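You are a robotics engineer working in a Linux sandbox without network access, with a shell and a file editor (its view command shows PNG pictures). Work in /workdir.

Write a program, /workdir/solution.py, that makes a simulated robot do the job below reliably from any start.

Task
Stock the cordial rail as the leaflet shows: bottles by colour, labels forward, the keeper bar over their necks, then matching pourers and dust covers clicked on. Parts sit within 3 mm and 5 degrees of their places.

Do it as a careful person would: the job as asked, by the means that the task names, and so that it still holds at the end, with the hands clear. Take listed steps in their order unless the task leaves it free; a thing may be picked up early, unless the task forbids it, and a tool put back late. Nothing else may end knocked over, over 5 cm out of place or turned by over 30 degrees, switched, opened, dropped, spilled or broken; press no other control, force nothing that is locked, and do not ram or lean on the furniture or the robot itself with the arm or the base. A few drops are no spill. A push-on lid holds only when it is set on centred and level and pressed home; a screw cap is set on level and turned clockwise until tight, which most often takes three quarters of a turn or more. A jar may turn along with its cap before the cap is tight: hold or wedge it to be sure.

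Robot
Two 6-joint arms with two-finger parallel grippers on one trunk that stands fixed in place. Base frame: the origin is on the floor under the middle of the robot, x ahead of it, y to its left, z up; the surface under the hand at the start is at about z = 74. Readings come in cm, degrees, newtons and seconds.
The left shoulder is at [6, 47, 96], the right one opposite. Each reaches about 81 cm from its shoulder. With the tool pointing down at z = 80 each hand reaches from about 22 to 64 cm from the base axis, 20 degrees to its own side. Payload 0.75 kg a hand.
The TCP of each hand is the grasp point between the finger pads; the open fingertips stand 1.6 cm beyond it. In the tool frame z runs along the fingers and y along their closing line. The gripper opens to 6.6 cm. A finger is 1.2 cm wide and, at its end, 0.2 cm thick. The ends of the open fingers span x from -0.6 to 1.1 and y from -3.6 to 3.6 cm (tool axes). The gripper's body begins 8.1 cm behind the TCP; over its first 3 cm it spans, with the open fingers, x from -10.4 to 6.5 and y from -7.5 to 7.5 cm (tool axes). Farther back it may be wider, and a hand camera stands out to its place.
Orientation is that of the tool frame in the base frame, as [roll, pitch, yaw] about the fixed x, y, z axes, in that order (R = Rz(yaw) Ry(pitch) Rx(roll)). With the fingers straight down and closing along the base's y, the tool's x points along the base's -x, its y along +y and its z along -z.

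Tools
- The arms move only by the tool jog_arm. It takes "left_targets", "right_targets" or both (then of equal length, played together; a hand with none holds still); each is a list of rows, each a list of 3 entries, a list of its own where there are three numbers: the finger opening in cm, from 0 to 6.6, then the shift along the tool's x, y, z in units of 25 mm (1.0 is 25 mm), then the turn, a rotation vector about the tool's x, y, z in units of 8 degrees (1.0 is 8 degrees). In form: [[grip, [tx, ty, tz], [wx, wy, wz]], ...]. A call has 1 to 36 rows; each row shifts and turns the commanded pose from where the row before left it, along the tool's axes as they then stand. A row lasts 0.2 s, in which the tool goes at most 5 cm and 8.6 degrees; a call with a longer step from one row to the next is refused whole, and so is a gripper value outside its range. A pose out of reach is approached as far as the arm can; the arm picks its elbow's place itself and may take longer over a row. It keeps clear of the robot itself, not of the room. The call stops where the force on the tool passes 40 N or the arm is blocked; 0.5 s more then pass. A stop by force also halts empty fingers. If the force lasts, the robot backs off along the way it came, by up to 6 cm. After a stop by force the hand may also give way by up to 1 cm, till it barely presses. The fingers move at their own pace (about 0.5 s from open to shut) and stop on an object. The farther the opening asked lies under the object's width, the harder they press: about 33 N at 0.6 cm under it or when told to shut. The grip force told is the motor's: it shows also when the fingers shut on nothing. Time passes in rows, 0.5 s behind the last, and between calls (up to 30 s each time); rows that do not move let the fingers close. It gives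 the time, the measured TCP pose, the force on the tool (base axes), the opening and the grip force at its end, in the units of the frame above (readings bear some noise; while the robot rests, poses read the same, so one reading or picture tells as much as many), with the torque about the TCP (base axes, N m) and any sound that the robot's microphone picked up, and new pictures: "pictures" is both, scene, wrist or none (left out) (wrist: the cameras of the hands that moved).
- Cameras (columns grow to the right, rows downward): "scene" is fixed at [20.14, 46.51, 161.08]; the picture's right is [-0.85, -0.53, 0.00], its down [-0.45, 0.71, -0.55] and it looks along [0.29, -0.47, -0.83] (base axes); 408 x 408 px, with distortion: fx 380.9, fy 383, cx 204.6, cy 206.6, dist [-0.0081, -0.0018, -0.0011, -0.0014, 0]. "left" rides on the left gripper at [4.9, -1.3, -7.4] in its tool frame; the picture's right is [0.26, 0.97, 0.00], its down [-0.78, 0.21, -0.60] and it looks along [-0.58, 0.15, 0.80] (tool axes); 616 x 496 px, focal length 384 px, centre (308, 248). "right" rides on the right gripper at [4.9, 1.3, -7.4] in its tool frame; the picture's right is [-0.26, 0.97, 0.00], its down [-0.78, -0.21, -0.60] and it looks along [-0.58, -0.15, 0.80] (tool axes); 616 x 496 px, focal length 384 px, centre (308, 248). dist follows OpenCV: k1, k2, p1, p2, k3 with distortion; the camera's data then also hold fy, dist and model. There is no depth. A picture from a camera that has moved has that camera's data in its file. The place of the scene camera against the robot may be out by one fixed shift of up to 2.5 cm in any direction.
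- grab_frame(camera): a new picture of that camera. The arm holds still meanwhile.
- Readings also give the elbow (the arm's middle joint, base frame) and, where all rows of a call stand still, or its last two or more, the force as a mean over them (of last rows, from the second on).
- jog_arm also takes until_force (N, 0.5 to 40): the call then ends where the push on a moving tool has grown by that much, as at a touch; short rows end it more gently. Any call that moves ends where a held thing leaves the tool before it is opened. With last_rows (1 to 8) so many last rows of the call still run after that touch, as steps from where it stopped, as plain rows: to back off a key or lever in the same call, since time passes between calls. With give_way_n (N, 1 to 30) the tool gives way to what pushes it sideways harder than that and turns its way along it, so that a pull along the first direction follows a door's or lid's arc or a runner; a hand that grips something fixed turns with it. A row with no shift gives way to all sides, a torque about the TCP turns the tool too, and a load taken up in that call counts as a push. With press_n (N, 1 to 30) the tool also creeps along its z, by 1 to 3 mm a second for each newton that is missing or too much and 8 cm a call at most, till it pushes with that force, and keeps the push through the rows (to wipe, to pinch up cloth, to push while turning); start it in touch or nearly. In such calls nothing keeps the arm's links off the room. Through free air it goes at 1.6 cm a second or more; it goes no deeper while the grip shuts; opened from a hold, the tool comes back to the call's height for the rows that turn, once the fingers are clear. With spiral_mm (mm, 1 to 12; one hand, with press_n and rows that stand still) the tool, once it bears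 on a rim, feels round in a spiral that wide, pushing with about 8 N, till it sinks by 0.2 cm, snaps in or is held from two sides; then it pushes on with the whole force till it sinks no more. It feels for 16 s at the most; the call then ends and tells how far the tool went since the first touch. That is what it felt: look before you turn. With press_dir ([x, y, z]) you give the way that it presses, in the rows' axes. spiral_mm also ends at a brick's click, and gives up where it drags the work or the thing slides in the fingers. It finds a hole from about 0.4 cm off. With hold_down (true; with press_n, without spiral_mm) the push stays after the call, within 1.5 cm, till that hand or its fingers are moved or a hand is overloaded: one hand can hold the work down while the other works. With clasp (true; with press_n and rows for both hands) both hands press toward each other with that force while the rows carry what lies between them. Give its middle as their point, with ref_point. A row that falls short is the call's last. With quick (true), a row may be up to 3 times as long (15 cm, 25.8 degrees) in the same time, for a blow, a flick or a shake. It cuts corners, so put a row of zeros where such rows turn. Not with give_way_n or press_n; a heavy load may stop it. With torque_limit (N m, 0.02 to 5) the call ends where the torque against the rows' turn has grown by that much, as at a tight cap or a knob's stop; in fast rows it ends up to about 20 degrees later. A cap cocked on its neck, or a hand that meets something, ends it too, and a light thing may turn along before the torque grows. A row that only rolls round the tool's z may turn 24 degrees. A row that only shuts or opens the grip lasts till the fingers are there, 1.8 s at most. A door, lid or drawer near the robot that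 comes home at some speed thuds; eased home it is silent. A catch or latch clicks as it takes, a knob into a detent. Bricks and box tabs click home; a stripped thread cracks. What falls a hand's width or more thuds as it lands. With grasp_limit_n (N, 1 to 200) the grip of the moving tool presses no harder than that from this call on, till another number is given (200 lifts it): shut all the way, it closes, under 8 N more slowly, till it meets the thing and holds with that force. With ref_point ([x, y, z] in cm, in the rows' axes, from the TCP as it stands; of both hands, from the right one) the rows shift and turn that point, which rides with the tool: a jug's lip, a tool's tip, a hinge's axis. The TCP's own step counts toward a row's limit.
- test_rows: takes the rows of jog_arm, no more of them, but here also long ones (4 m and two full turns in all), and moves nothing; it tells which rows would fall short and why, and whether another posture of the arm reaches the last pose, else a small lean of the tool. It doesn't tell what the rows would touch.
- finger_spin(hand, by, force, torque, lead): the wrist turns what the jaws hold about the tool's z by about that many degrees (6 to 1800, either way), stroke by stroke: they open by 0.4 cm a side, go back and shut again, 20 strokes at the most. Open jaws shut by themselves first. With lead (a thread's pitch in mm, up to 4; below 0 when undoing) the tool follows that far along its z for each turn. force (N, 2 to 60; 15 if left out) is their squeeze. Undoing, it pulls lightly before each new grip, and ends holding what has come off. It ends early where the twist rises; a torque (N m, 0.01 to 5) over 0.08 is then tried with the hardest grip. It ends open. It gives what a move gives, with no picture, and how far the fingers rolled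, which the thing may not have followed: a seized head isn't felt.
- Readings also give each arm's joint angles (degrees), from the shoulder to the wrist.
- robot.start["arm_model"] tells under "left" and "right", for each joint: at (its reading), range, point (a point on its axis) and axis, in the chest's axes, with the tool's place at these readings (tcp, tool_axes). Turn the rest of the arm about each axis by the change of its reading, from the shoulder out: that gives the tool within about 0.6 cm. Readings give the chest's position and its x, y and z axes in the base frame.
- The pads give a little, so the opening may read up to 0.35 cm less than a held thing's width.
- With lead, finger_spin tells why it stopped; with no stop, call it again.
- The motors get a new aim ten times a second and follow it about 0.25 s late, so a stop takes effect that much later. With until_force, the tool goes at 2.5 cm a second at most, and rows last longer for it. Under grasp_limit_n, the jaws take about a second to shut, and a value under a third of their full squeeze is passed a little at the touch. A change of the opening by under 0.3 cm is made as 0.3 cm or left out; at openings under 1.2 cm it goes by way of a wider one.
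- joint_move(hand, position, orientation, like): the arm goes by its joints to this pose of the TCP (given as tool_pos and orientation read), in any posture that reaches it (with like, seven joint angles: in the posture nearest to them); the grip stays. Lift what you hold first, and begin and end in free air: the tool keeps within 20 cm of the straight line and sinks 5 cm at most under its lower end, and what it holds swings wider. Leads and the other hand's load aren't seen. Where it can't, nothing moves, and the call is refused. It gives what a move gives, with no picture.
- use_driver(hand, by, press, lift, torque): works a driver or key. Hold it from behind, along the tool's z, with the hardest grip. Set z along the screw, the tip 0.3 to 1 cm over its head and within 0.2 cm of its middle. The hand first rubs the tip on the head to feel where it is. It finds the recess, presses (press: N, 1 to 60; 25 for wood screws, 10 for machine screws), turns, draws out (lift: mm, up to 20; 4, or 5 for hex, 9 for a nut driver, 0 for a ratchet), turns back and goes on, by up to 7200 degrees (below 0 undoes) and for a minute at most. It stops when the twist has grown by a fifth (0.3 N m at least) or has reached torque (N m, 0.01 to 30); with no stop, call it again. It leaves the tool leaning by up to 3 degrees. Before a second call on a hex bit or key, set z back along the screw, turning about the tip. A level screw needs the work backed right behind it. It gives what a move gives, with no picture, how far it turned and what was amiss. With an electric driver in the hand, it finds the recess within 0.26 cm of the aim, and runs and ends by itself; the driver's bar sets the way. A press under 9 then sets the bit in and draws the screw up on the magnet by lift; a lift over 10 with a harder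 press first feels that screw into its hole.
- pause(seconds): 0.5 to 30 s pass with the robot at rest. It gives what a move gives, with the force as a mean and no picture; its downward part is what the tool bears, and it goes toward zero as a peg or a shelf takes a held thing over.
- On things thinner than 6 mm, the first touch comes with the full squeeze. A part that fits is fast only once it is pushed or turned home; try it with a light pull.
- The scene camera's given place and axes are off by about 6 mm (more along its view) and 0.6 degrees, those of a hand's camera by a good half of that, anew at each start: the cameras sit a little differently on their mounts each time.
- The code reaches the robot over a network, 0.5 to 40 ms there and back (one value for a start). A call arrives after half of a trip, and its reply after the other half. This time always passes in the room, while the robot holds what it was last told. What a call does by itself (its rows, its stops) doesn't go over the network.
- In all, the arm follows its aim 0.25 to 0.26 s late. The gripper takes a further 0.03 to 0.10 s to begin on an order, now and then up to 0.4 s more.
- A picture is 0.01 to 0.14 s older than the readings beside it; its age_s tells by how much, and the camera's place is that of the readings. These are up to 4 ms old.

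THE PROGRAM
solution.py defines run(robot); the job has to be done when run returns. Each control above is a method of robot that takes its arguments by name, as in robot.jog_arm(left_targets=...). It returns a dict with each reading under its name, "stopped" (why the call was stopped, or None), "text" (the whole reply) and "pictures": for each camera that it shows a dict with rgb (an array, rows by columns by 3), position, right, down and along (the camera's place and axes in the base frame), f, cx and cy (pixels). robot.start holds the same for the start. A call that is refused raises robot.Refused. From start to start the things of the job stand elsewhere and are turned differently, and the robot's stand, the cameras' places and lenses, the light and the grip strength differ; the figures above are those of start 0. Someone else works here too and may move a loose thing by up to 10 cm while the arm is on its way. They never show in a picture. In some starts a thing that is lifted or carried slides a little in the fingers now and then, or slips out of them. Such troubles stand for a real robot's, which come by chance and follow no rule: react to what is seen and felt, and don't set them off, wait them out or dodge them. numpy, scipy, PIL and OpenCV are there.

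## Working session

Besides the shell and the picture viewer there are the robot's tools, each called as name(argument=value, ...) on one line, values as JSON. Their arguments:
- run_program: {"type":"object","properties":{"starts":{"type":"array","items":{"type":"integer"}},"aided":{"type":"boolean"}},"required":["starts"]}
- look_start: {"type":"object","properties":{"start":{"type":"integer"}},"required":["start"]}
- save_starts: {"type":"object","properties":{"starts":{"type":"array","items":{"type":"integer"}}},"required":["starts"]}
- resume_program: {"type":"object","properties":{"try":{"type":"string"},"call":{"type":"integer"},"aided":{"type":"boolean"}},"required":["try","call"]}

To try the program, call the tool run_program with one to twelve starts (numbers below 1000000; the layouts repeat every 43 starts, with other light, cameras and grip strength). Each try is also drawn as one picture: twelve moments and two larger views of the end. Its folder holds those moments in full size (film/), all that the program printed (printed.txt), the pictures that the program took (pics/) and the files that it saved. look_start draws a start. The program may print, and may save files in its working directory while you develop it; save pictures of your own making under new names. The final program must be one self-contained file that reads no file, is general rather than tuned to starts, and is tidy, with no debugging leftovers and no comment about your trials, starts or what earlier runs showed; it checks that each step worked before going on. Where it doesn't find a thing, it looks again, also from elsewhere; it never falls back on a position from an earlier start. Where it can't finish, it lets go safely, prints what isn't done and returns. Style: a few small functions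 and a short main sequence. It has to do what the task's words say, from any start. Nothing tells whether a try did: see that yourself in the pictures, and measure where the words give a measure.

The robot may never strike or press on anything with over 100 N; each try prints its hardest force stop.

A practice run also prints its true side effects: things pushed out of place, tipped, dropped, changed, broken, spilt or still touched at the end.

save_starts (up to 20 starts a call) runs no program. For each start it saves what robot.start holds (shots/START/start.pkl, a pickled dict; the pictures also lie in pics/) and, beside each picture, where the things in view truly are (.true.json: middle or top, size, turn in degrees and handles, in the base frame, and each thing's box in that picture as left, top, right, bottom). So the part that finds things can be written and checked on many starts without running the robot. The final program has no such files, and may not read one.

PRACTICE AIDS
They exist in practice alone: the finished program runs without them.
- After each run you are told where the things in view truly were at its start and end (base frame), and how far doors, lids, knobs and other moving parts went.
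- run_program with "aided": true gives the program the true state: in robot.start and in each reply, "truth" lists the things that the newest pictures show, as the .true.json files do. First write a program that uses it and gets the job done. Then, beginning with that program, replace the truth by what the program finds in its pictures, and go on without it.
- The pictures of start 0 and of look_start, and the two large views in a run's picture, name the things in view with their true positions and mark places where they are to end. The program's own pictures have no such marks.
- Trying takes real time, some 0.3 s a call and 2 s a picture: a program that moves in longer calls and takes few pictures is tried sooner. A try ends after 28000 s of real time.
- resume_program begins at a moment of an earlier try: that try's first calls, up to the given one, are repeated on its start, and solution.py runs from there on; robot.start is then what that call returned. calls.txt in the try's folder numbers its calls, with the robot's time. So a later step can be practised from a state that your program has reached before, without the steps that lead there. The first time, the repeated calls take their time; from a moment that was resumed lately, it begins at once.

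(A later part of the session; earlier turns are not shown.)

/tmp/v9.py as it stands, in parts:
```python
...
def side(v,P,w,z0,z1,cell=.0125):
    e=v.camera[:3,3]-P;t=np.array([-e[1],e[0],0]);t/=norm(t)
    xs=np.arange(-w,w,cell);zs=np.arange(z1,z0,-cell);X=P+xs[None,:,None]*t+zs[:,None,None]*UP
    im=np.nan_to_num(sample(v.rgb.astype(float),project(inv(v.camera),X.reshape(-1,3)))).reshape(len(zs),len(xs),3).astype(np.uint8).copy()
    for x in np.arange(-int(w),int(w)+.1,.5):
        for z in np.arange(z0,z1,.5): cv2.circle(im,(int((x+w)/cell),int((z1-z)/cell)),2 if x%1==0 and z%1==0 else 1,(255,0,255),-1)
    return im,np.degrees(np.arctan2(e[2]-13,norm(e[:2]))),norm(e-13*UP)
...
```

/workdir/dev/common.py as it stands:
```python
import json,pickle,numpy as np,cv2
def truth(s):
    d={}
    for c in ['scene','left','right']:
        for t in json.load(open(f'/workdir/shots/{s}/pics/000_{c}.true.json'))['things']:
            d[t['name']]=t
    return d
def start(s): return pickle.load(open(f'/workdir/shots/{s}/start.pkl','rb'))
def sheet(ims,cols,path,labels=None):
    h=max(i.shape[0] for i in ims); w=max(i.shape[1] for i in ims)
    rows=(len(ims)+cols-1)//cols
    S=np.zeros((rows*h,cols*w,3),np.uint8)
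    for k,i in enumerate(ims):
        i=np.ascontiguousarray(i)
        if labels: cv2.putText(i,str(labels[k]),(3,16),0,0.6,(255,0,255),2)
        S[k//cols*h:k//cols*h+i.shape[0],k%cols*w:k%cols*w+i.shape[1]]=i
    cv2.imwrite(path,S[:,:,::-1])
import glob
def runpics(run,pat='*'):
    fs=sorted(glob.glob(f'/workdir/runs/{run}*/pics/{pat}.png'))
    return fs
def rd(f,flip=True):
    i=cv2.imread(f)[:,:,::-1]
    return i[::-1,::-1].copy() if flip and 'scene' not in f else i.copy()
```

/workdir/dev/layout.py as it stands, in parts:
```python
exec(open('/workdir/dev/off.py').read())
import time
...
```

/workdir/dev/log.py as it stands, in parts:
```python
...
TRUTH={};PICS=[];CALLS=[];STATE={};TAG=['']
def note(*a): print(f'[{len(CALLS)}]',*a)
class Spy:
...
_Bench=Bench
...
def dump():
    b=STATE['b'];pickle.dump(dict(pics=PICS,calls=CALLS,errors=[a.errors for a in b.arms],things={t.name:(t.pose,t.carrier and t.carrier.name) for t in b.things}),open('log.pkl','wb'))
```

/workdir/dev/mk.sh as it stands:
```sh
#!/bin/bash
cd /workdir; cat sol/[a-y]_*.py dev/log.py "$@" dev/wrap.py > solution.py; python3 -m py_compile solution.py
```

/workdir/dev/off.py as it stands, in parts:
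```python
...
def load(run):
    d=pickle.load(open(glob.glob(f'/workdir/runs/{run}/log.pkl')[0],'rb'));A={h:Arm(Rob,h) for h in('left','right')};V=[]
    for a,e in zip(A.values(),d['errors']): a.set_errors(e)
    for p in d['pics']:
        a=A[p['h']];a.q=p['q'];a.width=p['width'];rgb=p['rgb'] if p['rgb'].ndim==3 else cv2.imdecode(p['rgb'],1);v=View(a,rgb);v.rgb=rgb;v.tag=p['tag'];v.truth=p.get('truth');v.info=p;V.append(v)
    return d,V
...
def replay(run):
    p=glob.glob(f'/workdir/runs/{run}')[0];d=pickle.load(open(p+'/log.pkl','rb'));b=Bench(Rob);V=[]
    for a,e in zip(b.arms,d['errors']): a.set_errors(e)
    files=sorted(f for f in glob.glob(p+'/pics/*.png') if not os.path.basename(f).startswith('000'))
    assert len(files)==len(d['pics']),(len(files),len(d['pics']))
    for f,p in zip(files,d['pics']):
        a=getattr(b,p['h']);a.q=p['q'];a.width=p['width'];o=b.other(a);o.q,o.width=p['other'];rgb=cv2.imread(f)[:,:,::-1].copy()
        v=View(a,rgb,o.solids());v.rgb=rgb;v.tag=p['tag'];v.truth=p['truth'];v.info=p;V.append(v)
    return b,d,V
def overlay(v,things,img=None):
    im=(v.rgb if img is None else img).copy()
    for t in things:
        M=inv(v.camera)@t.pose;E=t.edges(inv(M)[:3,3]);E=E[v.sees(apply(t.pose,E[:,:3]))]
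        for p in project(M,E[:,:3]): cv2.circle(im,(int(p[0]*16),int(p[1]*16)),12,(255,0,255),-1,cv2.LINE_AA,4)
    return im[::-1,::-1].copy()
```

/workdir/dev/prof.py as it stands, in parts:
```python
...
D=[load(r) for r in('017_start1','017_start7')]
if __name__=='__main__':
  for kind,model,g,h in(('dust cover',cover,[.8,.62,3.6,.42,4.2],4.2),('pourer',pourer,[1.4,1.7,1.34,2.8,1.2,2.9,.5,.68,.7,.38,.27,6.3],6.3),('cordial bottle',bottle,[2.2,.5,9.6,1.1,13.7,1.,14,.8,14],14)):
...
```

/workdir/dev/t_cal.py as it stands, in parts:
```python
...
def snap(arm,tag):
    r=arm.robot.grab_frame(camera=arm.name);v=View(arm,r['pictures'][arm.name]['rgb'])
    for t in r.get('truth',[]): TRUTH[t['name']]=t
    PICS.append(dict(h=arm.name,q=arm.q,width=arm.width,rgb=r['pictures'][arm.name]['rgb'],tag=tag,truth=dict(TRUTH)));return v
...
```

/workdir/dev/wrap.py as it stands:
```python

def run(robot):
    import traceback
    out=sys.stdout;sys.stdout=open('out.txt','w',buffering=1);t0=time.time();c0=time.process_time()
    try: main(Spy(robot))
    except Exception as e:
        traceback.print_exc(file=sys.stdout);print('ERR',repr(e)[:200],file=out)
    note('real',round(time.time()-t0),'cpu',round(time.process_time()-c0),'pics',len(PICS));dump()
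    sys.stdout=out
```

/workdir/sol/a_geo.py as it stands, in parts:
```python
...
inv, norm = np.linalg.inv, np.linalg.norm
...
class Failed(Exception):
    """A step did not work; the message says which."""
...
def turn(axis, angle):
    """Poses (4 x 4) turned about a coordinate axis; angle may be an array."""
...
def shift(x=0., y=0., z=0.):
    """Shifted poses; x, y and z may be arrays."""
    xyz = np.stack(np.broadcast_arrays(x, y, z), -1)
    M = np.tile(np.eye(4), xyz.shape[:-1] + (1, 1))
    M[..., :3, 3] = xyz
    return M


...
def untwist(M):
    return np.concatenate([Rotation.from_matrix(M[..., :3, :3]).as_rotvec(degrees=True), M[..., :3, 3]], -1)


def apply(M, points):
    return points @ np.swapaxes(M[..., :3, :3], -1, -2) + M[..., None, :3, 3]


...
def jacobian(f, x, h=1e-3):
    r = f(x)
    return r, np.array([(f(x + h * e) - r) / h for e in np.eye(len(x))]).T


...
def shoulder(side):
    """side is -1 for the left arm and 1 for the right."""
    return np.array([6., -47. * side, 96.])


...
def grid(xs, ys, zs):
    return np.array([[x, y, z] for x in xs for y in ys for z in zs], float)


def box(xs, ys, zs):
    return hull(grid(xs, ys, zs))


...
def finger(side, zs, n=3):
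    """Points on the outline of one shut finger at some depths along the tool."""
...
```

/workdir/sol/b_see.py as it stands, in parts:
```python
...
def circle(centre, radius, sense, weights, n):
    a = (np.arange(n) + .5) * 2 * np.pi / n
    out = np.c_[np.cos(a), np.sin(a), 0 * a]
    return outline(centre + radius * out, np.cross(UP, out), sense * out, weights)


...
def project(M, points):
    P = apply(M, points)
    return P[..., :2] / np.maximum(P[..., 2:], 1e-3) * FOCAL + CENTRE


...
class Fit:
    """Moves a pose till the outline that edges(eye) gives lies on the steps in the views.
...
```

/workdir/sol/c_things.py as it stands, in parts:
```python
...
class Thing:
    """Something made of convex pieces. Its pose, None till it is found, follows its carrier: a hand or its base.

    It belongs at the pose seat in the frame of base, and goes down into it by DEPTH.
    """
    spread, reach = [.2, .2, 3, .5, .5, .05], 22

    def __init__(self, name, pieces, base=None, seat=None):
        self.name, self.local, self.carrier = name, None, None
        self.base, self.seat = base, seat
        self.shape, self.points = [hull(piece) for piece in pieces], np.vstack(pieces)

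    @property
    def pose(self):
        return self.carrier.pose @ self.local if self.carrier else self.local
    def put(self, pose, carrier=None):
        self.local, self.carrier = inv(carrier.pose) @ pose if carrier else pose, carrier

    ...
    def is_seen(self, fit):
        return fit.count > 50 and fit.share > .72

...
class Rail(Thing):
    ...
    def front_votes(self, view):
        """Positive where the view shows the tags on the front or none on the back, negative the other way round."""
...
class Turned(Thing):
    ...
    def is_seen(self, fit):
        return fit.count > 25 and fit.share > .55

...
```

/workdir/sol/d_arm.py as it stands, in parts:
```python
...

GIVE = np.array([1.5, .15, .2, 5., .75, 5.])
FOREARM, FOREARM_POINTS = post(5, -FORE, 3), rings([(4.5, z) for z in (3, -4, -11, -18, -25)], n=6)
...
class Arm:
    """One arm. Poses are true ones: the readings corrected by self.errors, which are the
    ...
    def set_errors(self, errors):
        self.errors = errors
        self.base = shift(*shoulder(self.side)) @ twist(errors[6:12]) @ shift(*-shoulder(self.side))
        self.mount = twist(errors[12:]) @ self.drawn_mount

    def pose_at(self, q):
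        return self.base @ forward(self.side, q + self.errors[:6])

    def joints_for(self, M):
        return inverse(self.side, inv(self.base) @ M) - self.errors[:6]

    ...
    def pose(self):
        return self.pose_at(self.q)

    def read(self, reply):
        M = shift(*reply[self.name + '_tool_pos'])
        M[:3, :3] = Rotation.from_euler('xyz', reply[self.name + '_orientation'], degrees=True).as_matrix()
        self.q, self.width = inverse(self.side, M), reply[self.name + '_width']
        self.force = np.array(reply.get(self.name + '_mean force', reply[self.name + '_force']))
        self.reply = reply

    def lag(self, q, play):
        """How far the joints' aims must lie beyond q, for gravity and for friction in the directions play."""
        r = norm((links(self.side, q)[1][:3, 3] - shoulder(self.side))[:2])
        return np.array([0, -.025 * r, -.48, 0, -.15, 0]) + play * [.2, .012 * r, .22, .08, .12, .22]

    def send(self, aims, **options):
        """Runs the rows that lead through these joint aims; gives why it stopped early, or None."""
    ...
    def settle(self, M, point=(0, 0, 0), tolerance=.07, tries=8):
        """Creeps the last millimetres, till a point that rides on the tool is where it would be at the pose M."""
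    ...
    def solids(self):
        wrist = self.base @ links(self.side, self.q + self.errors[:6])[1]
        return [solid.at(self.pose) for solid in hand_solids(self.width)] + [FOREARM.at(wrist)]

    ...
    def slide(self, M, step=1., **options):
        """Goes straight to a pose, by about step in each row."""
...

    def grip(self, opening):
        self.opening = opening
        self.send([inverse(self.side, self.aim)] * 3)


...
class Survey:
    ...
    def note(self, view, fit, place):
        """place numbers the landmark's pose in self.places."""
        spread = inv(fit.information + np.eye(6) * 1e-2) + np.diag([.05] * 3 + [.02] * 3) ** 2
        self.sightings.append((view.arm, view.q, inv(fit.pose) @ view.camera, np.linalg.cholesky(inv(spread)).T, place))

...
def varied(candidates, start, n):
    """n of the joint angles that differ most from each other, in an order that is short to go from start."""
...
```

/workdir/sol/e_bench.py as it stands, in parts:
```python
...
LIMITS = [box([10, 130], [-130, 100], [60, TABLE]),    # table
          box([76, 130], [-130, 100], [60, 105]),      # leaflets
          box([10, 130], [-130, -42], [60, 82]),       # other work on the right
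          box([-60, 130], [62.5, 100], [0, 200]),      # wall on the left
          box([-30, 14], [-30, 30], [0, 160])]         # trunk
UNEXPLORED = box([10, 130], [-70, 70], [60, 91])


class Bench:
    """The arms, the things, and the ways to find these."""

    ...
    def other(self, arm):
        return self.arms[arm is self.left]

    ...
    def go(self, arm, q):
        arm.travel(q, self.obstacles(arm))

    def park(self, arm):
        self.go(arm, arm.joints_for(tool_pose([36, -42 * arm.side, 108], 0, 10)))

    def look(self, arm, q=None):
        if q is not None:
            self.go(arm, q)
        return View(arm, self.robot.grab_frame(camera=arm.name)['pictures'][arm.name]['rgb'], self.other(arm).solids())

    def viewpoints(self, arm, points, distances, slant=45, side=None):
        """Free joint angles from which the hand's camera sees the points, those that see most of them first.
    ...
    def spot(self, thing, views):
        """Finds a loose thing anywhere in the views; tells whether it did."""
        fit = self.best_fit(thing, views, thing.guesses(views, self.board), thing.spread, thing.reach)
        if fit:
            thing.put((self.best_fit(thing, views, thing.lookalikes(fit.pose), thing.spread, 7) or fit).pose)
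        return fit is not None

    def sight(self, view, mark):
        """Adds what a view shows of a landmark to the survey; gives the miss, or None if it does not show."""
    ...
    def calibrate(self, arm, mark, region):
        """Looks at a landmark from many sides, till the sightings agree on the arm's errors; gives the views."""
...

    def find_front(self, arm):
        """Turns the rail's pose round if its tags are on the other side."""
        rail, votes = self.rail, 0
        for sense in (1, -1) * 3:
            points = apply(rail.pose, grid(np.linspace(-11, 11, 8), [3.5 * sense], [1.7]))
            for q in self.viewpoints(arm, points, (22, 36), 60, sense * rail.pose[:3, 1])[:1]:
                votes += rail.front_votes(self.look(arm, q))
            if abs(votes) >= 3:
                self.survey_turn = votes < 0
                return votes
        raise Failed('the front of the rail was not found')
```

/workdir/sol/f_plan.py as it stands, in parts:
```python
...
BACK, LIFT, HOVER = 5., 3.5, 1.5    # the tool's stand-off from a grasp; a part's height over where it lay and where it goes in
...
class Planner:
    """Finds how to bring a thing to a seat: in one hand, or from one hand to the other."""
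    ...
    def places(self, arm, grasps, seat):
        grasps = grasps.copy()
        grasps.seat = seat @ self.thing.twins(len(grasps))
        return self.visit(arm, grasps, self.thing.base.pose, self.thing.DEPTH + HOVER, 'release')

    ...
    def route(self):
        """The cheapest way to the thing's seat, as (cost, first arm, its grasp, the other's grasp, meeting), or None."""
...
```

```bash
cd /workdir; python3 - <<'E'
p='sol/d_arm.py';s=open(p).read()
s=s.replace("GIVE = np.array([1.5, .15, .2, 5., .75, 5.])","GIVE = np.array([.55, .22, .2, 1.3, .6, 1.5])    # each joint's yield in degrees per N m")
s=s.replace('''    def grip(self, opening):
''','''    def sink(self, depth):
        """Goes straight down by depth, or till it bears on something; gives how far it went."""
        start, drops = self.pose, np.r_[np.arange(.2, depth, .2), depth]
        path = self.joints_for(shift(z=-drops) @ start)
        if np.isnan(path).any():
            raise Failed(f'out of the {self.name} arm\\'s reach')
        self.play, forces = np.where(abs(path[-1] - self.q) > .1 * depth, np.sign(path[-1] - self.q), self.play), []
        for drop, q in zip(drops, path):
            stop = self.send([q + self.lag(q, self.play)])
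            gone = start[2, 3] - self.pose[2, 3]
            forces.append(self.force[2])
            if stop or drop - gone > .4 or drop - gone > .12 and forces[-1] - np.median(forces[:3]) > 4:
                break
        return gone

    def push(self, force, point):
        """Pushes straight down with a point that rides on the tool, from where the arm now is."""
        J = jacobian(lambda q: self.pose_at(q)[2] @ np.r_[point, 1] * np.ones(1), self.q)[1][0]
        return self.send([self.q + self.lag(self.q, self.play) - GIVE * np.degrees(J) / 100 * force] * 2)

    def grip(self, opening):
''')
open(p,'w').write(s)

p='sol/e_bench.py';s=open(p).read()
i=s.index('    def find_front')
s=s[:i]+'''    def find_front(self, arm):
        """Turns the rail's pose round if its tags are on the other side."""
        rail, votes = self.rail, 0
        for sense in (1, -1) * 3:
            points = apply(rail.pose, grid(np.linspace(-11, 11, 8), [3.5 * sense], [1.7]))
            for q in self.viewpoints(arm, points, (22, 36), 60, sense * rail.pose[:3, 1])[:1]:
                votes += rail.front_votes(self.look(arm, q))
            if abs(votes) >= 3:
                rail.put(rail.pose @ turn(2, 180 * (votes < 0)))
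                return
        raise Failed('the front of the rail was not found')

    def tour(self, arm, points, distances, n, slant=45, side=None):
        """Views of the points from n different places."""
        return [self.look(arm, q) for q in varied(self.viewpoints(arm, points, distances, slant, side), arm.q, n)]

    def explore(self):
        """Learns the arms' errors and where the things are."""
        left, right = self.arms
        self.park(right)
        self.calibrate(left, self.rail, RAIL_REGION)
        self.park(left)
        views = self.calibrate(right, self.board, BOARD_REGION)
        for view in self.tour(right, apply(self.rail.pose, self.rail.outline), (24, 40), 2, 60):
            self.sight(view, self.rail)
        for thing in [self.bar] + self.pourers + self.covers:
            self.spot(thing, views)
        self.park(right)
        self.find_front(left)
        views = self.tour(left, BOTTLE_REGION, (28, 38), 3)
        for bottle in self.bottles:
            self.spot(bottle, views)
        self.limits = LIMITS

    def refit(self, thing, views, spread, reach=11, frame=None):
        """Corrects a thing's pose by the views; tells whether they show it there."""
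        fit = Fit(views, thing.edges, thing.pose, spread, reach, self.solids(thing), frame)
        if thing.is_seen(fit):
            thing.put(fit.pose, thing.carrier)
        return thing.is_seen(fit)
'''
s=s.replace('''UNEXPLORED = box([10, 130], [-70, 70], [60, 91])
''','''UNEXPLORED = box([10, 130], [-70, 70], [60, 91])
RAIL_REGION = grid(range(32, 70, 4), range(-14, 32, 4), [77])
BOARD_REGION = grid(range(28, 70, 4), range(-32, 0, 4), [75])
BOTTLE_REGION = grid(range(34, 60, 4), range(24, 58, 4), [83])
''')
open(p,'w').write(s)

p='dev/log.py';s=open(p).read()
s+='''def snap(name):
    b=STATE['b'];note('SNAP',name)
    pickle.dump(dict(arms=[(a.errors,a.opening,a.play,a.aim,a.load and a.load.name) for a in b.arms],things={t.name:(t.local,t.carrier and t.carrier.name) for t in b.things},truth=dict(TRUTH),n=len(CALLS)+STATE.get('n',0)),open(f'snap_{len(CALLS)+STATE.get("n",0)}.pkl','wb'))
def restore(b,path):
    d=pickle.load(open(path,'rb'));N={t.name:t for t in b.things+list(b.arms)};N[None]=None
    for a,(e,o,p,aim,l) in zip(b.arms,d['arms']): a.set_errors(e);a.opening,a.play,a.aim,a.load=o,p,aim,N[l]
    for n,(l,c) in d['things'].items(): N[n].local,N[n].carrier=l,N[c]
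    TRUTH.update(d['truth']);STATE['n']=d['n'];b.limits=LIMITS
FR=dict(green='apple',red='cherry',yellow='lemon',blue='blueberry')
def tname(t): return {'rail':'cordial rail','board':'pourer board'}.get(t.name) or (FR[t.colour]+' cordial bottle' if isinstance(t,Bottle) else t.name)
def tr(t):
    x=TRUTH.get(tname(t));return x and (x['centre'],x['yaw'],x['tilt'])
def show(t):
    if t.pose is None: return f'{t.name} None truth {tr(t)}'
    c=apply(t.pose,(t.points.min(0)+t.points.max(0))[None]/2)[0]
    return f'{t.name} {c} yaw {np.degrees(np.arctan2(t.pose[1,0],t.pose[0,0])):.1f} tilt {np.degrees(np.arccos(min(1,t.pose[2,2]))):.1f} truth {tr(t)}'
'''
s=s.replace("def note(*a): print(f'[{len(CALLS)}]',*a)","def note(*a): print(f'[{len(CALLS)+STATE.get(\"n\",0)}]',*a)")
open(p,'w').write(s)
E
cat > dev/t_b1.py <<'E'
def main(robot):
    b=Bench(robot);L,R=b.arms
    b.explore()
    for t in b.things: note(show(t))
    pts=np.vstack([apply(t.pose,t.points) for t in b.bottles if t.pose is not None])
    TAG[0]='labels';vs=b.tour(L,pts,(24,32),3,55,np.array([-1.,0,0]))
    snap('explored')
E
dev/mk.sh dev/t_b1.py; sed -n '/def lookalikes/,+3p' sol/c_things.py | head -0
```

```text
(no output)
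```

run_program(starts=[0,24], aided=true)

```text
start 0: the program ran to its end; ended at 176 s after 64 calls; force stops 0; side effects: none; picture: runs/021_start0/film.png
truly, at the start (base frame, cm): cordial rail middle [46.6, 8.4, 81.1], turned 27.0 degrees; keeper bar middle [44.9, -12.8, 76.2], turned -5.0 degrees; apple cordial bottle middle [41.6, 39.7, 81.8], turned -82.0 degrees; cherry cordial bottle middle [51.7, 32.7, 81.8], turned -82.0 degrees; lemon cordial bottle middle [50.5, 41.0, 81.8], turned -82.0 degrees; blueberry cordial bottle middle [42.8, 31.4, 81.8], turned -82.0 degrees; green pourer middle [47.3, -19.5, 78.3], turned -95.0 degrees; green dust cover middle [38.5, -23.8, 75.5], turned 140.0 degrees; red pourer middle [35.3, -18.4, 78.3], turned -95.0 degrees; red dust cover middle [65.9, -24.7, 74.7], turned 26.0 degrees; yellow pourer middle [53.2, -20.1, 78.3], turned -95.0 degrees; yellow dust cover middle [43.6, -25.0, 75.5], turned -2.0 degrees; blue pourer middle [41.3, -19.0, 78.3], turned -95.0 degrees; blue dust cover middle [46.7, -25.7, 76.9], turned -95.0 degrees; pourer board middle [44.3, -19.2, 75.4], turned -95.0 degrees; bottle board middle [46.6, 36.2, 74.6], turned -82.0 degrees
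truly, at the end (base frame, cm): cordial rail middle [46.6, 8.4, 81.1], turned 27.0 degrees; keeper bar middle [44.9, -12.8, 76.2], turned -5.0 degrees; apple cordial bottle middle [41.6, 39.7, 81.8], turned -82.0 degrees; cherry cordial bottle middle [51.7, 32.7, 81.8], turned -82.0 degrees; lemon cordial bottle middle [50.5, 41.0, 81.8], turned -82.0 degrees; blueberry cordial bottle middle [42.8, 31.4, 81.8], turned -82.0 degrees; green pourer middle [47.3, -19.5, 78.3], turned -95.0 degrees; green dust cover middle [38.5, -23.8, 75.5], turned 140.0 degrees; red pourer middle [35.3, -18.4, 78.3], turned -95.0 degrees; red dust cover middle [65.9, -24.7, 74.7], turned 26.0 degrees; yellow pourer middle [53.2, -20.1, 78.3], turned -95.0 degrees; yellow dust cover middle [43.6, -25.0, 75.5], turned -2.0 degrees; blue pourer middle [41.3, -19.0, 78.3], turned -95.0 degrees; blue dust cover middle [46.7, -25.7, 76.9], turned -95.0 degrees; bottle board middle [46.6, 36.2, 74.6], turned -82.0 degrees; sugar tin middle [53.5, -51.0, 74.9], turned -90.0 degrees

start 24: the program ran to its end; ended at 169 s after 63 calls; force stops 0; side effects: none; picture: runs/021_start24/film.png
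truly, at the start (base frame, cm): cordial rail middle [47.2, 16.6, 81.1], turned -178.0 degrees; keeper bar middle [44.1, -6.8, 76.2], turned -6.0 degrees; apple cordial bottle middle [39.4, 35.8, 81.8], turned -86.0 degrees; cherry cordial bottle middle [49.0, 28.1, 81.8], turned -86.0 degrees; lemon cordial bottle middle [48.4, 36.5, 81.8], turned -86.0 degrees; blueberry cordial bottle middle [40.0, 27.5, 81.8], turned -86.0 degrees; green pourer middle [46.4, -13.5, 78.3], turned -96.0 degrees; green dust cover middle [33.8, -18.4, 76.9], turned -96.0 degrees; red pourer middle [34.5, -12.2, 78.3], turned -96.0 degrees; red dust cover middle [54.3, -18.9, 75.5], turned -51.0 degrees; yellow pourer middle [67.2, -27.9, 75.3], turned -51.0 degrees; yellow dust cover middle [39.8, -19.1, 76.9], turned -96.0 degrees; blue pourer middle [40.5, -12.9, 78.3], turned -96.0 degrees; blue dust cover middle [44.7, -17.6, 75.5], turned -82.0 degrees; pourer board middle [43.4, -13.2, 75.4], turned -96.0 degrees; bottle board middle [44.2, 32.0, 74.6], turned -86.0 degrees
truly, at the end (base frame, cm): cordial rail middle [47.2, 16.6, 81.1], turned -178.0 degrees; keeper bar middle [44.1, -6.8, 76.2], turned -6.0 degrees; apple cordial bottle middle [39.4, 35.8, 81.8], turned -86.0 degrees; cherry cordial bottle middle [49.0, 28.1, 81.8], turned -86.0 degrees; lemon cordial bottle middle [48.4, 36.5, 81.8], turned -86.0 degrees; blueberry cordial bottle middle [40.0, 27.5, 81.8], turned -86.0 degrees; green pourer middle [46.4, -13.5, 78.3], turned -96.0 degrees; green dust cover middle [33.8, -18.4, 76.9], turned -96.0 degrees; red dust cover middle [54.3, -18.9, 75.5], turned -51.0 degrees; yellow pourer middle [67.2, -27.9, 75.3], turned -51.0 degrees; yellow dust cover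 middle [39.8, -19.1, 76.9], turned -96.0 degrees; blue pourer middle [40.5, -12.9, 78.3], turned -96.0 degrees; blue dust cover middle [44.7, -17.6, 75.5], turned -82.0 degrees; bottle board middle [44.2, 32.0, 74.6], turned -86.0 degrees; sugar tin middle [53.5, -51.0, 74.9], turned -90.0 degrees; pourer board middle [43.4, -13.2, 75.4], turned -96.0 degrees
```

```bash
cd /workdir; cut -c1-170 runs/021_start0/out.txt runs/021_start24/out.txt; tail -3 runs/021_start0/calls.txt | cut -c1-200
```

```text
[58] rail [46.88  8.21 81.12] yaw 27.2 tilt 0.0 truth ([46.6, 8.4, 81.1], 27.0, 0)
[58] board [ 44.64 -19.37  75.4 ] yaw -5.6 tilt 0.0 truth ([44.3, -19.2, 75.4], -95.0, 0)
[58] keeper bar [ 45.26 -12.92  76.17] yaw -5.6 tilt 0.2 truth ([44.9, -12.8, 76.2], -5.0, 0)
[58] green bottle [41.94 39.6  81.89] yaw -83.1 tilt 0.1 truth ([41.6, 39.7, 81.8], -82.0, 0)
[58] red bottle [52.05 32.54 81.9 ] yaw -83.4 tilt 0.1 truth ([51.7, 32.7, 81.8], -82.0, 0)
[58] yellow bottle [50.88 40.89 81.89] yaw -82.3 tilt 0.1 truth ([50.5, 41.0, 81.8], -82.0, 0)
[58] blue bottle [43.13 31.31 81.89] yaw -81.7 tilt 0.3 truth ([42.8, 31.4, 81.8], -82.0, 0)
[58] green pourer [ 47.61 -19.72  78.27] yaw -5.6 tilt 0.6 truth ([47.3, -19.5, 78.3], -95.0, 0)
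[58] red pourer [ 35.64 -18.53  78.27] yaw -5.6 tilt 0.8 truth ([35.3, -18.4, 78.3], -95.0, 0)
[58] yellow pourer [ 53.59 -20.3   78.29] yaw -5.6 tilt 0.6 truth ([53.2, -20.1, 78.3], -95.0, 0)
[58] blue pourer [ 41.63 -19.14  78.26] yaw -5.6 tilt 0.4 truth ([41.3, -19.0, 78.3], -95.0, 0)
[58] green dust cover [ 38.81 -24.03  75.52] yaw -42.7 tilt 94.8 truth ([38.5, -23.8, 75.5], 140.0, 94)
[58] red dust cover [45.14  4.85 75.03] yaw -126.7 tilt 106.2 truth ([65.9, -24.7, 74.7], 26.0, 93)
[58] yellow dust cover [ 43.9  -25.2   75.51] yaw 172.0 tilt 94.1 truth ([43.6, -25.0, 75.5], -2.0, 94)
[58] blue dust cover [ 47.   -25.91  76.81] yaw -16.2 tilt 0.1 truth ([46.7, -25.7, 76.9], -95.0, 0)
[64] SNAP explored
[64] real 180 cpu 40 pics 29
[57] rail [47.13 16.79 81.12] yaw -177.7 tilt 0.0 truth ([47.2, 16.6, 81.1], -178.0, 0)
[57] board [ 43.54 -12.95  75.4 ] yaw -6.2 tilt 0.0 truth ([43.4, -13.2, 75.4], -96.0, 0)
[57] keeper bar [44.21 -6.51 76.1 ] yaw -6.1 tilt 0.5 truth ([44.1, -6.8, 76.2], -6.0, 0)
[57] green bottle [39.38 36.04 81.93] yaw -86.5 tilt 0.3 truth ([39.4, 35.8, 81.8], -86.0, 0)
[57] red bottle [49.01 28.35 81.81] yaw -86.7 tilt 0.4 truth ([49.0, 28.1, 81.8], -86.0, 0)
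[57] yellow bottle [48.37 36.72 81.93] yaw -86.5 tilt 0.4 truth ([48.4, 36.5, 81.8], -86.0, 0)
[57] blue bottle [40.   27.58 81.9 ] yaw -85.9 tilt 0.4 truth ([40.0, 27.5, 81.8], -86.0, 0)
[57] green pourer [ 46.5  -13.3   78.23] yaw -6.2 tilt 0.2 truth ([46.4, -13.5, 78.3], -96.0, 0)
[57] red pourer [ 34.53 -12.    78.22] yaw -6.2 tilt 0.5 truth ([34.5, -12.2, 78.3], -96.0, 0)
[57] yellow pourer [ 46.5  -13.3   78.26] yaw -6.2 tilt 0.3 truth ([67.2, -27.9, 75.3], -51.0, 93)
[57] blue pourer [ 40.52 -12.65  78.22] yaw -6.2 tilt 0.2 truth ([40.5, -12.9, 78.3], -96.0, 0)
[57] green dust cover [ 33.87 -18.2   76.81] yaw -10.9 tilt 0.4 truth ([33.8, -18.4, 76.9], -96.0, 0)
[57] red dust cover [ 54.36 -18.63  75.47] yaw 131.5 tilt 95.6 truth ([54.3, -18.9, 75.5], -51.0, 94)
[57] yellow dust cover [ 39.86 -18.84  76.92] yaw -6.2 tilt 0.7 truth ([39.8, -19.1, 76.9], -96.0, 0)
[57] blue dust cover [ 44.8  -17.34  75.56] yaw 71.8 tilt 93.8 truth ([44.7, -17.6, 75.5], -82.0, 94)
[63] SNAP explored
[63] real 184 cpu 44 pics 29
62 172.4 s grab_frame
63 176.4 s jog_arm
64 176.4 s grab_frame
```

```bash
cd /workdir; cat > sol/g_act.py <<'E'


# ----------------------------------------------------------------- handling

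HELD = [1.5, 5, 1.5, .3, .15, .3]    # how far a held thing may be off, in the tool's frame
NEARBY = [.5, .5, 1.5, .5, .5, .2]   # and a standing one, in the room's


def track(bench, view, thing):
    """Corrects the pose of a thing that is about to be touched."""
    if not bench.refit(thing, [view], NEARBY if thing.level else [3, 3, 4, .5, .5, .2], 16, shift(*thing.pose[:3, 3])):
        raise Failed(f'the {thing.name} is not where it was')


def check_hold(bench, arm, view):
    if not bench.refit(arm.load, [view], HELD, 22, arm.pose):
        raise Failed(f'the {arm.load.name} is not in the hand as it was')


def grasp(bench, arm, thing, g):
    arm.grip(g.opening)
    bench.go(arm, arm.joints_for(thing.pose @ g.pose @ shift(z=-BACK)))
    for back in (2, 0):
        track(bench, bench.look(arm), thing)
        arm.slide(thing.pose @ g.pose @ shift(z=-back))
    arm.settle(thing.pose @ g.pose)
    arm.grip(0)
    thing.put(thing.pose, arm)
    arm.load = thing


def release(arm, opening, base):
    thing, arm.load = arm.load, None
    thing.put(thing.pose, base)
    arm.grip(opening)
    arm.slide(arm.pose @ shift(z=-BACK))


def place(bench, arm, g):
    thing, base = arm.load, arm.load.base

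    def above(height):
        return shift(z=thing.DEPTH + height) @ base.pose @ g.seat @ inv(thing.local)
    bench.go(arm, arm.joints_for(above(HOVER)))
    for height in (.5, .4):
        view = bench.look(arm)
        check_hold(bench, arm, view)
        track(bench, view, base)
        arm.slide(above(height), .5)
        arm.settle(above(height), thing.local[:3, 3])
    return arm.sink(thing.DEPTH + .8)
E
python3 - <<'E'
p='/workdir/sol/c_things.py';s=open(p).read()
s=s.replace("    spread, reach = [.2, .2, 3, .5, .5, .05], 22\n","    level, spread, reach = True, [.2, .2, 3, .5, .5, .05], 22\n")
open(p,'w').write(s)
E
cat > dev/trace.py <<'E'
_refit=_Bench.refit
def refit(s,thing,views,spread,reach=11,frame=None):
    p=thing.pose;f=Fit(views,thing.edges,thing.pose,spread,reach,s.solids(thing),frame);r=_refit(s,thing,views,spread,reach,frame)
    note('refit',thing.name,r,f.count,round(f.share,2),'turn',untwist(f.pose@inv(p))[:3],'move',(f.pose-p)[:3,3]);return r
_Bench.refit=refit
def traced(name):
    f=getattr(Arm,name)
    def g(s,*a,**k):
        n=len(CALLS);p=s.pose;r=f(s,*a,**k)
        note(s.name,name,'calls',len(CALLS)-n,'moved',(s.pose-p)[:3,3],'F',s.force,'w',s.width,r if r is None or isinstance(r,str) else round(r,2));return r
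    setattr(Arm,name,g)
for n in('settle','sink','push','grip'): traced(n)
E
cat > dev/t_b2.py <<'E'
def main(robot):
    b=Bench(robot);L,R=b.arms;restore(b,'/workdir/runs/021_start0/snap_64.pkl');b.covers[1].put(None)
    for t in sorted(b.bottles,key=lambda t:-norm((t.base.pose@t.seat)[:3,3]-shoulder(-1))):
        cost,arm,g,_,_=Planner(b,t).route();note(t.name,cost,arm.name,g.opening,g.release)
        TAG[0]='grasp';grasp(b,arm,t,g);arm.slide(shift(z=LIFT)@arm.pose);TAG[0]='held';check_hold(b,arm,b.look(arm));note(show(t))
        TAG[0]='place';gone=place(b,arm,g);note(show(t))
        if gone<2: return
        release(arm,g.release,t.base);TAG[0]='verify';track(b,b.look(arm),t);note(show(t),untwist(inv(t.seat)@t.local));snap(t.name)
E
dev/mk.sh dev/trace.py dev/t_b2.py
```

```text
(no output)
```

resume_program(try="021_start0", call=64, aided=true)

```text
start 0: the program ran to its end; ended at 192 s after 11 calls; force stops 0; side effects: cr blueberry is still touched; picture: runs/022_start0/film.png
truly, at the start (base frame, cm): cordial rail middle [46.6, 8.4, 81.1], turned 27.0 degrees; keeper bar middle [44.9, -12.8, 76.2], turned -5.0 degrees; apple cordial bottle middle [41.6, 39.7, 81.8], turned -82.0 degrees; cherry cordial bottle middle [51.7, 32.7, 81.8], turned -82.0 degrees; lemon cordial bottle middle [50.5, 41.0, 81.8], turned -82.0 degrees; blueberry cordial bottle middle [42.8, 31.4, 81.8], turned -82.0 degrees; green pourer middle [47.3, -19.5, 78.3], turned -95.0 degrees; green dust cover middle [38.5, -23.8, 75.5], turned 140.0 degrees; red pourer middle [35.3, -18.4, 78.3], turned -95.0 degrees; red dust cover middle [65.9, -24.7, 74.7], turned 26.0 degrees; yellow pourer middle [53.2, -20.1, 78.3], turned -95.0 degrees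; yellow dust cover middle [43.6, -25.0, 75.5], turned -2.0 degrees; blue pourer middle [41.3, -19.0, 78.3], turned -95.0 degrees; blue dust cover middle [46.7, -25.7, 76.9], turned -95.0 degrees; pourer board middle [44.3, -19.2, 75.4], turned -95.0 degrees; bottle board middle [46.6, 36.2, 74.6], turned -82.0 degrees
truly, at the end (base frame, cm): cordial rail middle [46.6, 8.4, 81.1], turned 27.0 degrees; keeper bar middle [44.9, -12.8, 76.2], turned -5.0 degrees; apple cordial bottle middle [41.6, 39.7, 81.8], turned -82.0 degrees; cherry cordial bottle middle [51.7, 32.7, 81.8], turned -82.0 degrees; lemon cordial bottle middle [50.5, 41.0, 81.8], turned -82.0 degrees; blueberry cordial bottle middle [55.0, 12.9, 85.9], turned 27.0 degrees; green pourer middle [47.3, -19.5, 78.3], turned -95.0 degrees; green dust cover middle [38.5, -23.8, 75.5], turned 140.0 degrees; red pourer middle [35.3, -18.4, 78.3], turned -95.0 degrees; red dust cover middle [65.9, -24.7, 74.7], turned 26.0 degrees; yellow pourer middle [53.2, -20.1, 78.3], turned -95.0 degrees; yellow dust cover middle [43.6, -25.0, 75.5], turned -2.0 degrees; blue pourer middle [41.3, -19.0, 78.3], turned -95.0 degrees; blue dust cover middle [46.7, -25.7, 76.9], turned -95.0 degrees; cordial rail leaflet middle [83.1, 17.9, 87.3], turned -75.0 degrees; bottle board middle [46.6, 36.2, 74.6], turned -82.0 degrees
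ERR Failed('the rail is not where it was')
```

```bash
cd /workdir; cut -c1-170 runs/022_start0/out.txt | head -20; ls runs/022_start0/pics; cat dev/common.py | grep -n "def sheet" -A8
```

```text
[64] blue bottle 0.6379925755690149 left 3.6 3.6
[65] left grip calls 1 moved [-0.01  0.11  0.05] F [ 0.42 -0.41 -3.67] w 3.61 None
[67] refit blue bottle True 89 0.98 turn [0.17 0.04 0.  ] move [-0.05  0.05 -0.03]
[69] refit blue bottle True 87 0.97 turn [-0.31  0.05  0.  ] move [-0.01 -0.1  -0.01]
[70] left settle calls 0 moved [0. 0. 0.] F [1.8 0.3 3.1] w 3.61 None
[71] left grip calls 1 moved [ 0.   -0.09  0.09] F [1.24 0.43 5.4 ] w 2.05 None
[73] refit blue bottle True 60 0.76 turn [ 2.15 -1.86 -0.1 ] move [ 0.31  0.34 -0.13]
[73] blue bottle [42.49 31.45 84.4 ] yaw -82.4 tilt 2.6 truth ([42.1, 31.5, 84.5], -83.0, 1)
[75] refit blue bottle True 66 0.85 turn [-0.24 -1.42 -0.01] move [ 0.19 -0.02  0.16]
[75] refit rail False 1 1.0 turn [-0.    0.    0.01] move [-0.04 -0.02 -0.  ]
Traceback (most recent call last):
  File "solution.py", line 1371, in run
    try: main(Spy(robot))
         ~~~~^^^^^^^^^^^^
  File "solution.py", line 1364, in main
    TAG[0]='place';gone=place(b,arm,g);note(show(t))
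                        ~~~~~^^^^^^^^^
  File "solution.py", line 1296, in place
    track(bench, view, base)
    ~~~~~^^^^^^^^^^^^^^^^^^^
083_left.json
083_left.png
086_left.json
086_left.png
088_left.json
088_left.png
093_left.json
093_left.png
095_left.json
095_left.png
9:def sheet(ims,cols,path,labels=None):
10-    h=max(i.shape[0] for i in ims); w=max(i.shape[1] for i in ims)
11-    rows=(len(ims)+cols-1)//cols
12-    S=np.zeros((rows*h,cols*w,3),np.uint8)
13-    for k,i in enumerate(ims):
14-        i=np.ascontiguousarray(i)
15-        if labels: cv2.putText(i,str(labels[k]),(3,16),0,0.6,(255,0,255),2)
16-        S[k//cols*h:k//cols*h+i.shape[0],k%cols*w:k%cols*w+i.shape[1]]=i
17-    cv2.imwrite(path,S[:,:,::-1])
```

```bash
cd /workdir/dev; cat > ov.py <<'E'
# usage: ov.py run [indices...]  -> /tmp/ov.png with overlays of the believed poses at each picture
exec(open('/workdir/dev/off.py').read())
def setup(b,v):
    p=v.info;v.arm.q=p['q'];v.arm.width=p['width'];o=b.other(v.arm);o.q,o.width=p['other']
    N={t.name:t for t in b.things+list(b.arms)};N[None]=None
    for a in b.arms: a.load=None
    for t in b.things:
        M,c=p['things'][t.name];t.put(M,N[c])
        if c in('left','right'): N[c].load=t
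if __name__=='__main__':
    b,d,V=replay(sys.argv[1]);idx=[int(i) for i in sys.argv[2:] if i!='raw'] or range(len(V));ims=[]
    for i in idx:
        v=V[i];setup(b,v);ims.append(overlay(v,[] if 'raw' in sys.argv else [t for t in b.things if t.pose is not None and (inv(v.camera)@t.pose)[2,3]>1]))
    sheet(ims,min(len(ims),2 if len(ims)<5 else 3),'/tmp/ov.png',[f'{i} {V[i].tag}' for i in idx])
E
python3 ov.py 022_start0 0 2 3 2>&1 | tail -3
```

```text
          ~~~~~~^^^^^^^^^^^^^
  File "<string>", line 27, in replay
AssertionError: (5, 4)
```

```bash
cd /workdir/dev; sed -i "s/    assert len(files)==len(d\['pics'\]).*/    files=files[len(files)-len(d['pics']):]/" off.py; sed -i "s/files=sorted(f for f in glob.glob(p+'\/pics\/\*.png') if not os.path.basename(f).startswith('000'))/files=sorted((f for f in glob.glob(p+'\/pics\/*.png') if not os.path.basename(f).startswith('000')),key=lambda f:int(os.path.basename(f).split('_')[0]))/" off.py; python3 ov.py 022_start0 2>&1 | tail -3
```

```text
(no output)
```

View /tmp/ov.png

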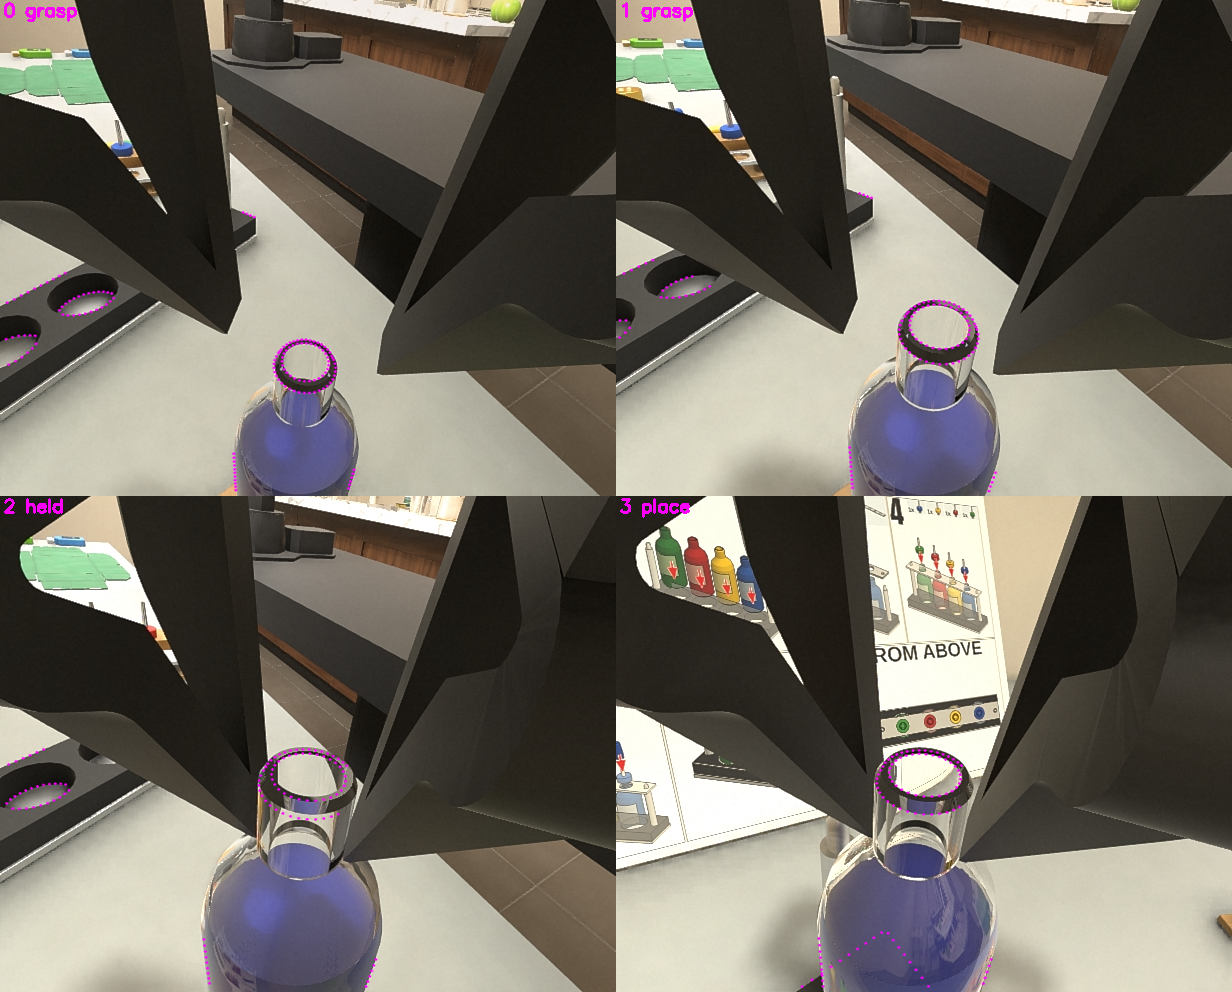

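```bash
cd /workdir/dev; cat > /tmp/t1.py <<'E'
exec(open('off.py').read())
ims=[];lab=[]
for run in('021_start0','021_start24','019_start13','019_start33'):
    p=f'/workdir/runs/{run}';d=pickle.load(open(p+'/log.pkl','rb'))
    files=sorted(f for f in glob.glob(p+'/pics/*.png') if not os.path.basename(f).startswith('000'))
    for h,e in zip(('left','right'),d['errors']):
        a=Arm(Rob,h);a.set_errors(e);print(run,h,e[12:])
        I=np.array([cv2.imread(f)[:,:,::-1] for f in files if h in f]);im=np.percentile(I,70,axis=0).astype(np.uint8)
        for s in(-1,1):
            P=finger(s,np.linspace(1.66,.5,6),2)+[0,s*3.3,0];u=project(inv(a.mount),P);c=project(inv(a.drawn_mount),np.array([[.3,s*3.3,1.3]]))[0]
            A=np.array([[4,0,150-4*c[0]],[0,4,150-4*c[1]]]);z=cv2.warpAffine(cv2.convertScaleAbs(im,alpha=1.6),A,(300,300),flags=cv2.INTER_CUBIC)
            for q in u@A[:,:2].T+A[:,2]: cv2.circle(z,(int(q[0]*16),int(q[1]*16)),32,(255,0,255),-1,cv2.LINE_AA,4)
            ims.append(z);lab.append(run[9:]+h)
sheet(ims,4,'/tmp/ov.png',lab)
E
python3 /tmp/t1.py
```

```text
021_start0 left [-0.03 -0.15  0.01 -0.82  0.22  0.36]
021_start0 right [ 0.13 -0.25 -0.    0.47  0.24 -0.15]
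021_start24 left [ 0.14  0.04  0.01 -0.04  0.1   0.24]
021_start24 right [ 0.01 -0.1  -0.    0.03  0.48 -0.33]
019_start13 left [ 0.08  0.1  -0.01  0.02  0.19  0.17]
019_start13 right [-0.31  0.1   0.    0.67  0.16 -0.09]
019_start33 left [ 0.07 -0.61  0.   -0.45 -0.29  0.07]
019_start33 right [ 0.03 -0.12 -0.01  0.03 -0.01 -0.03]
```

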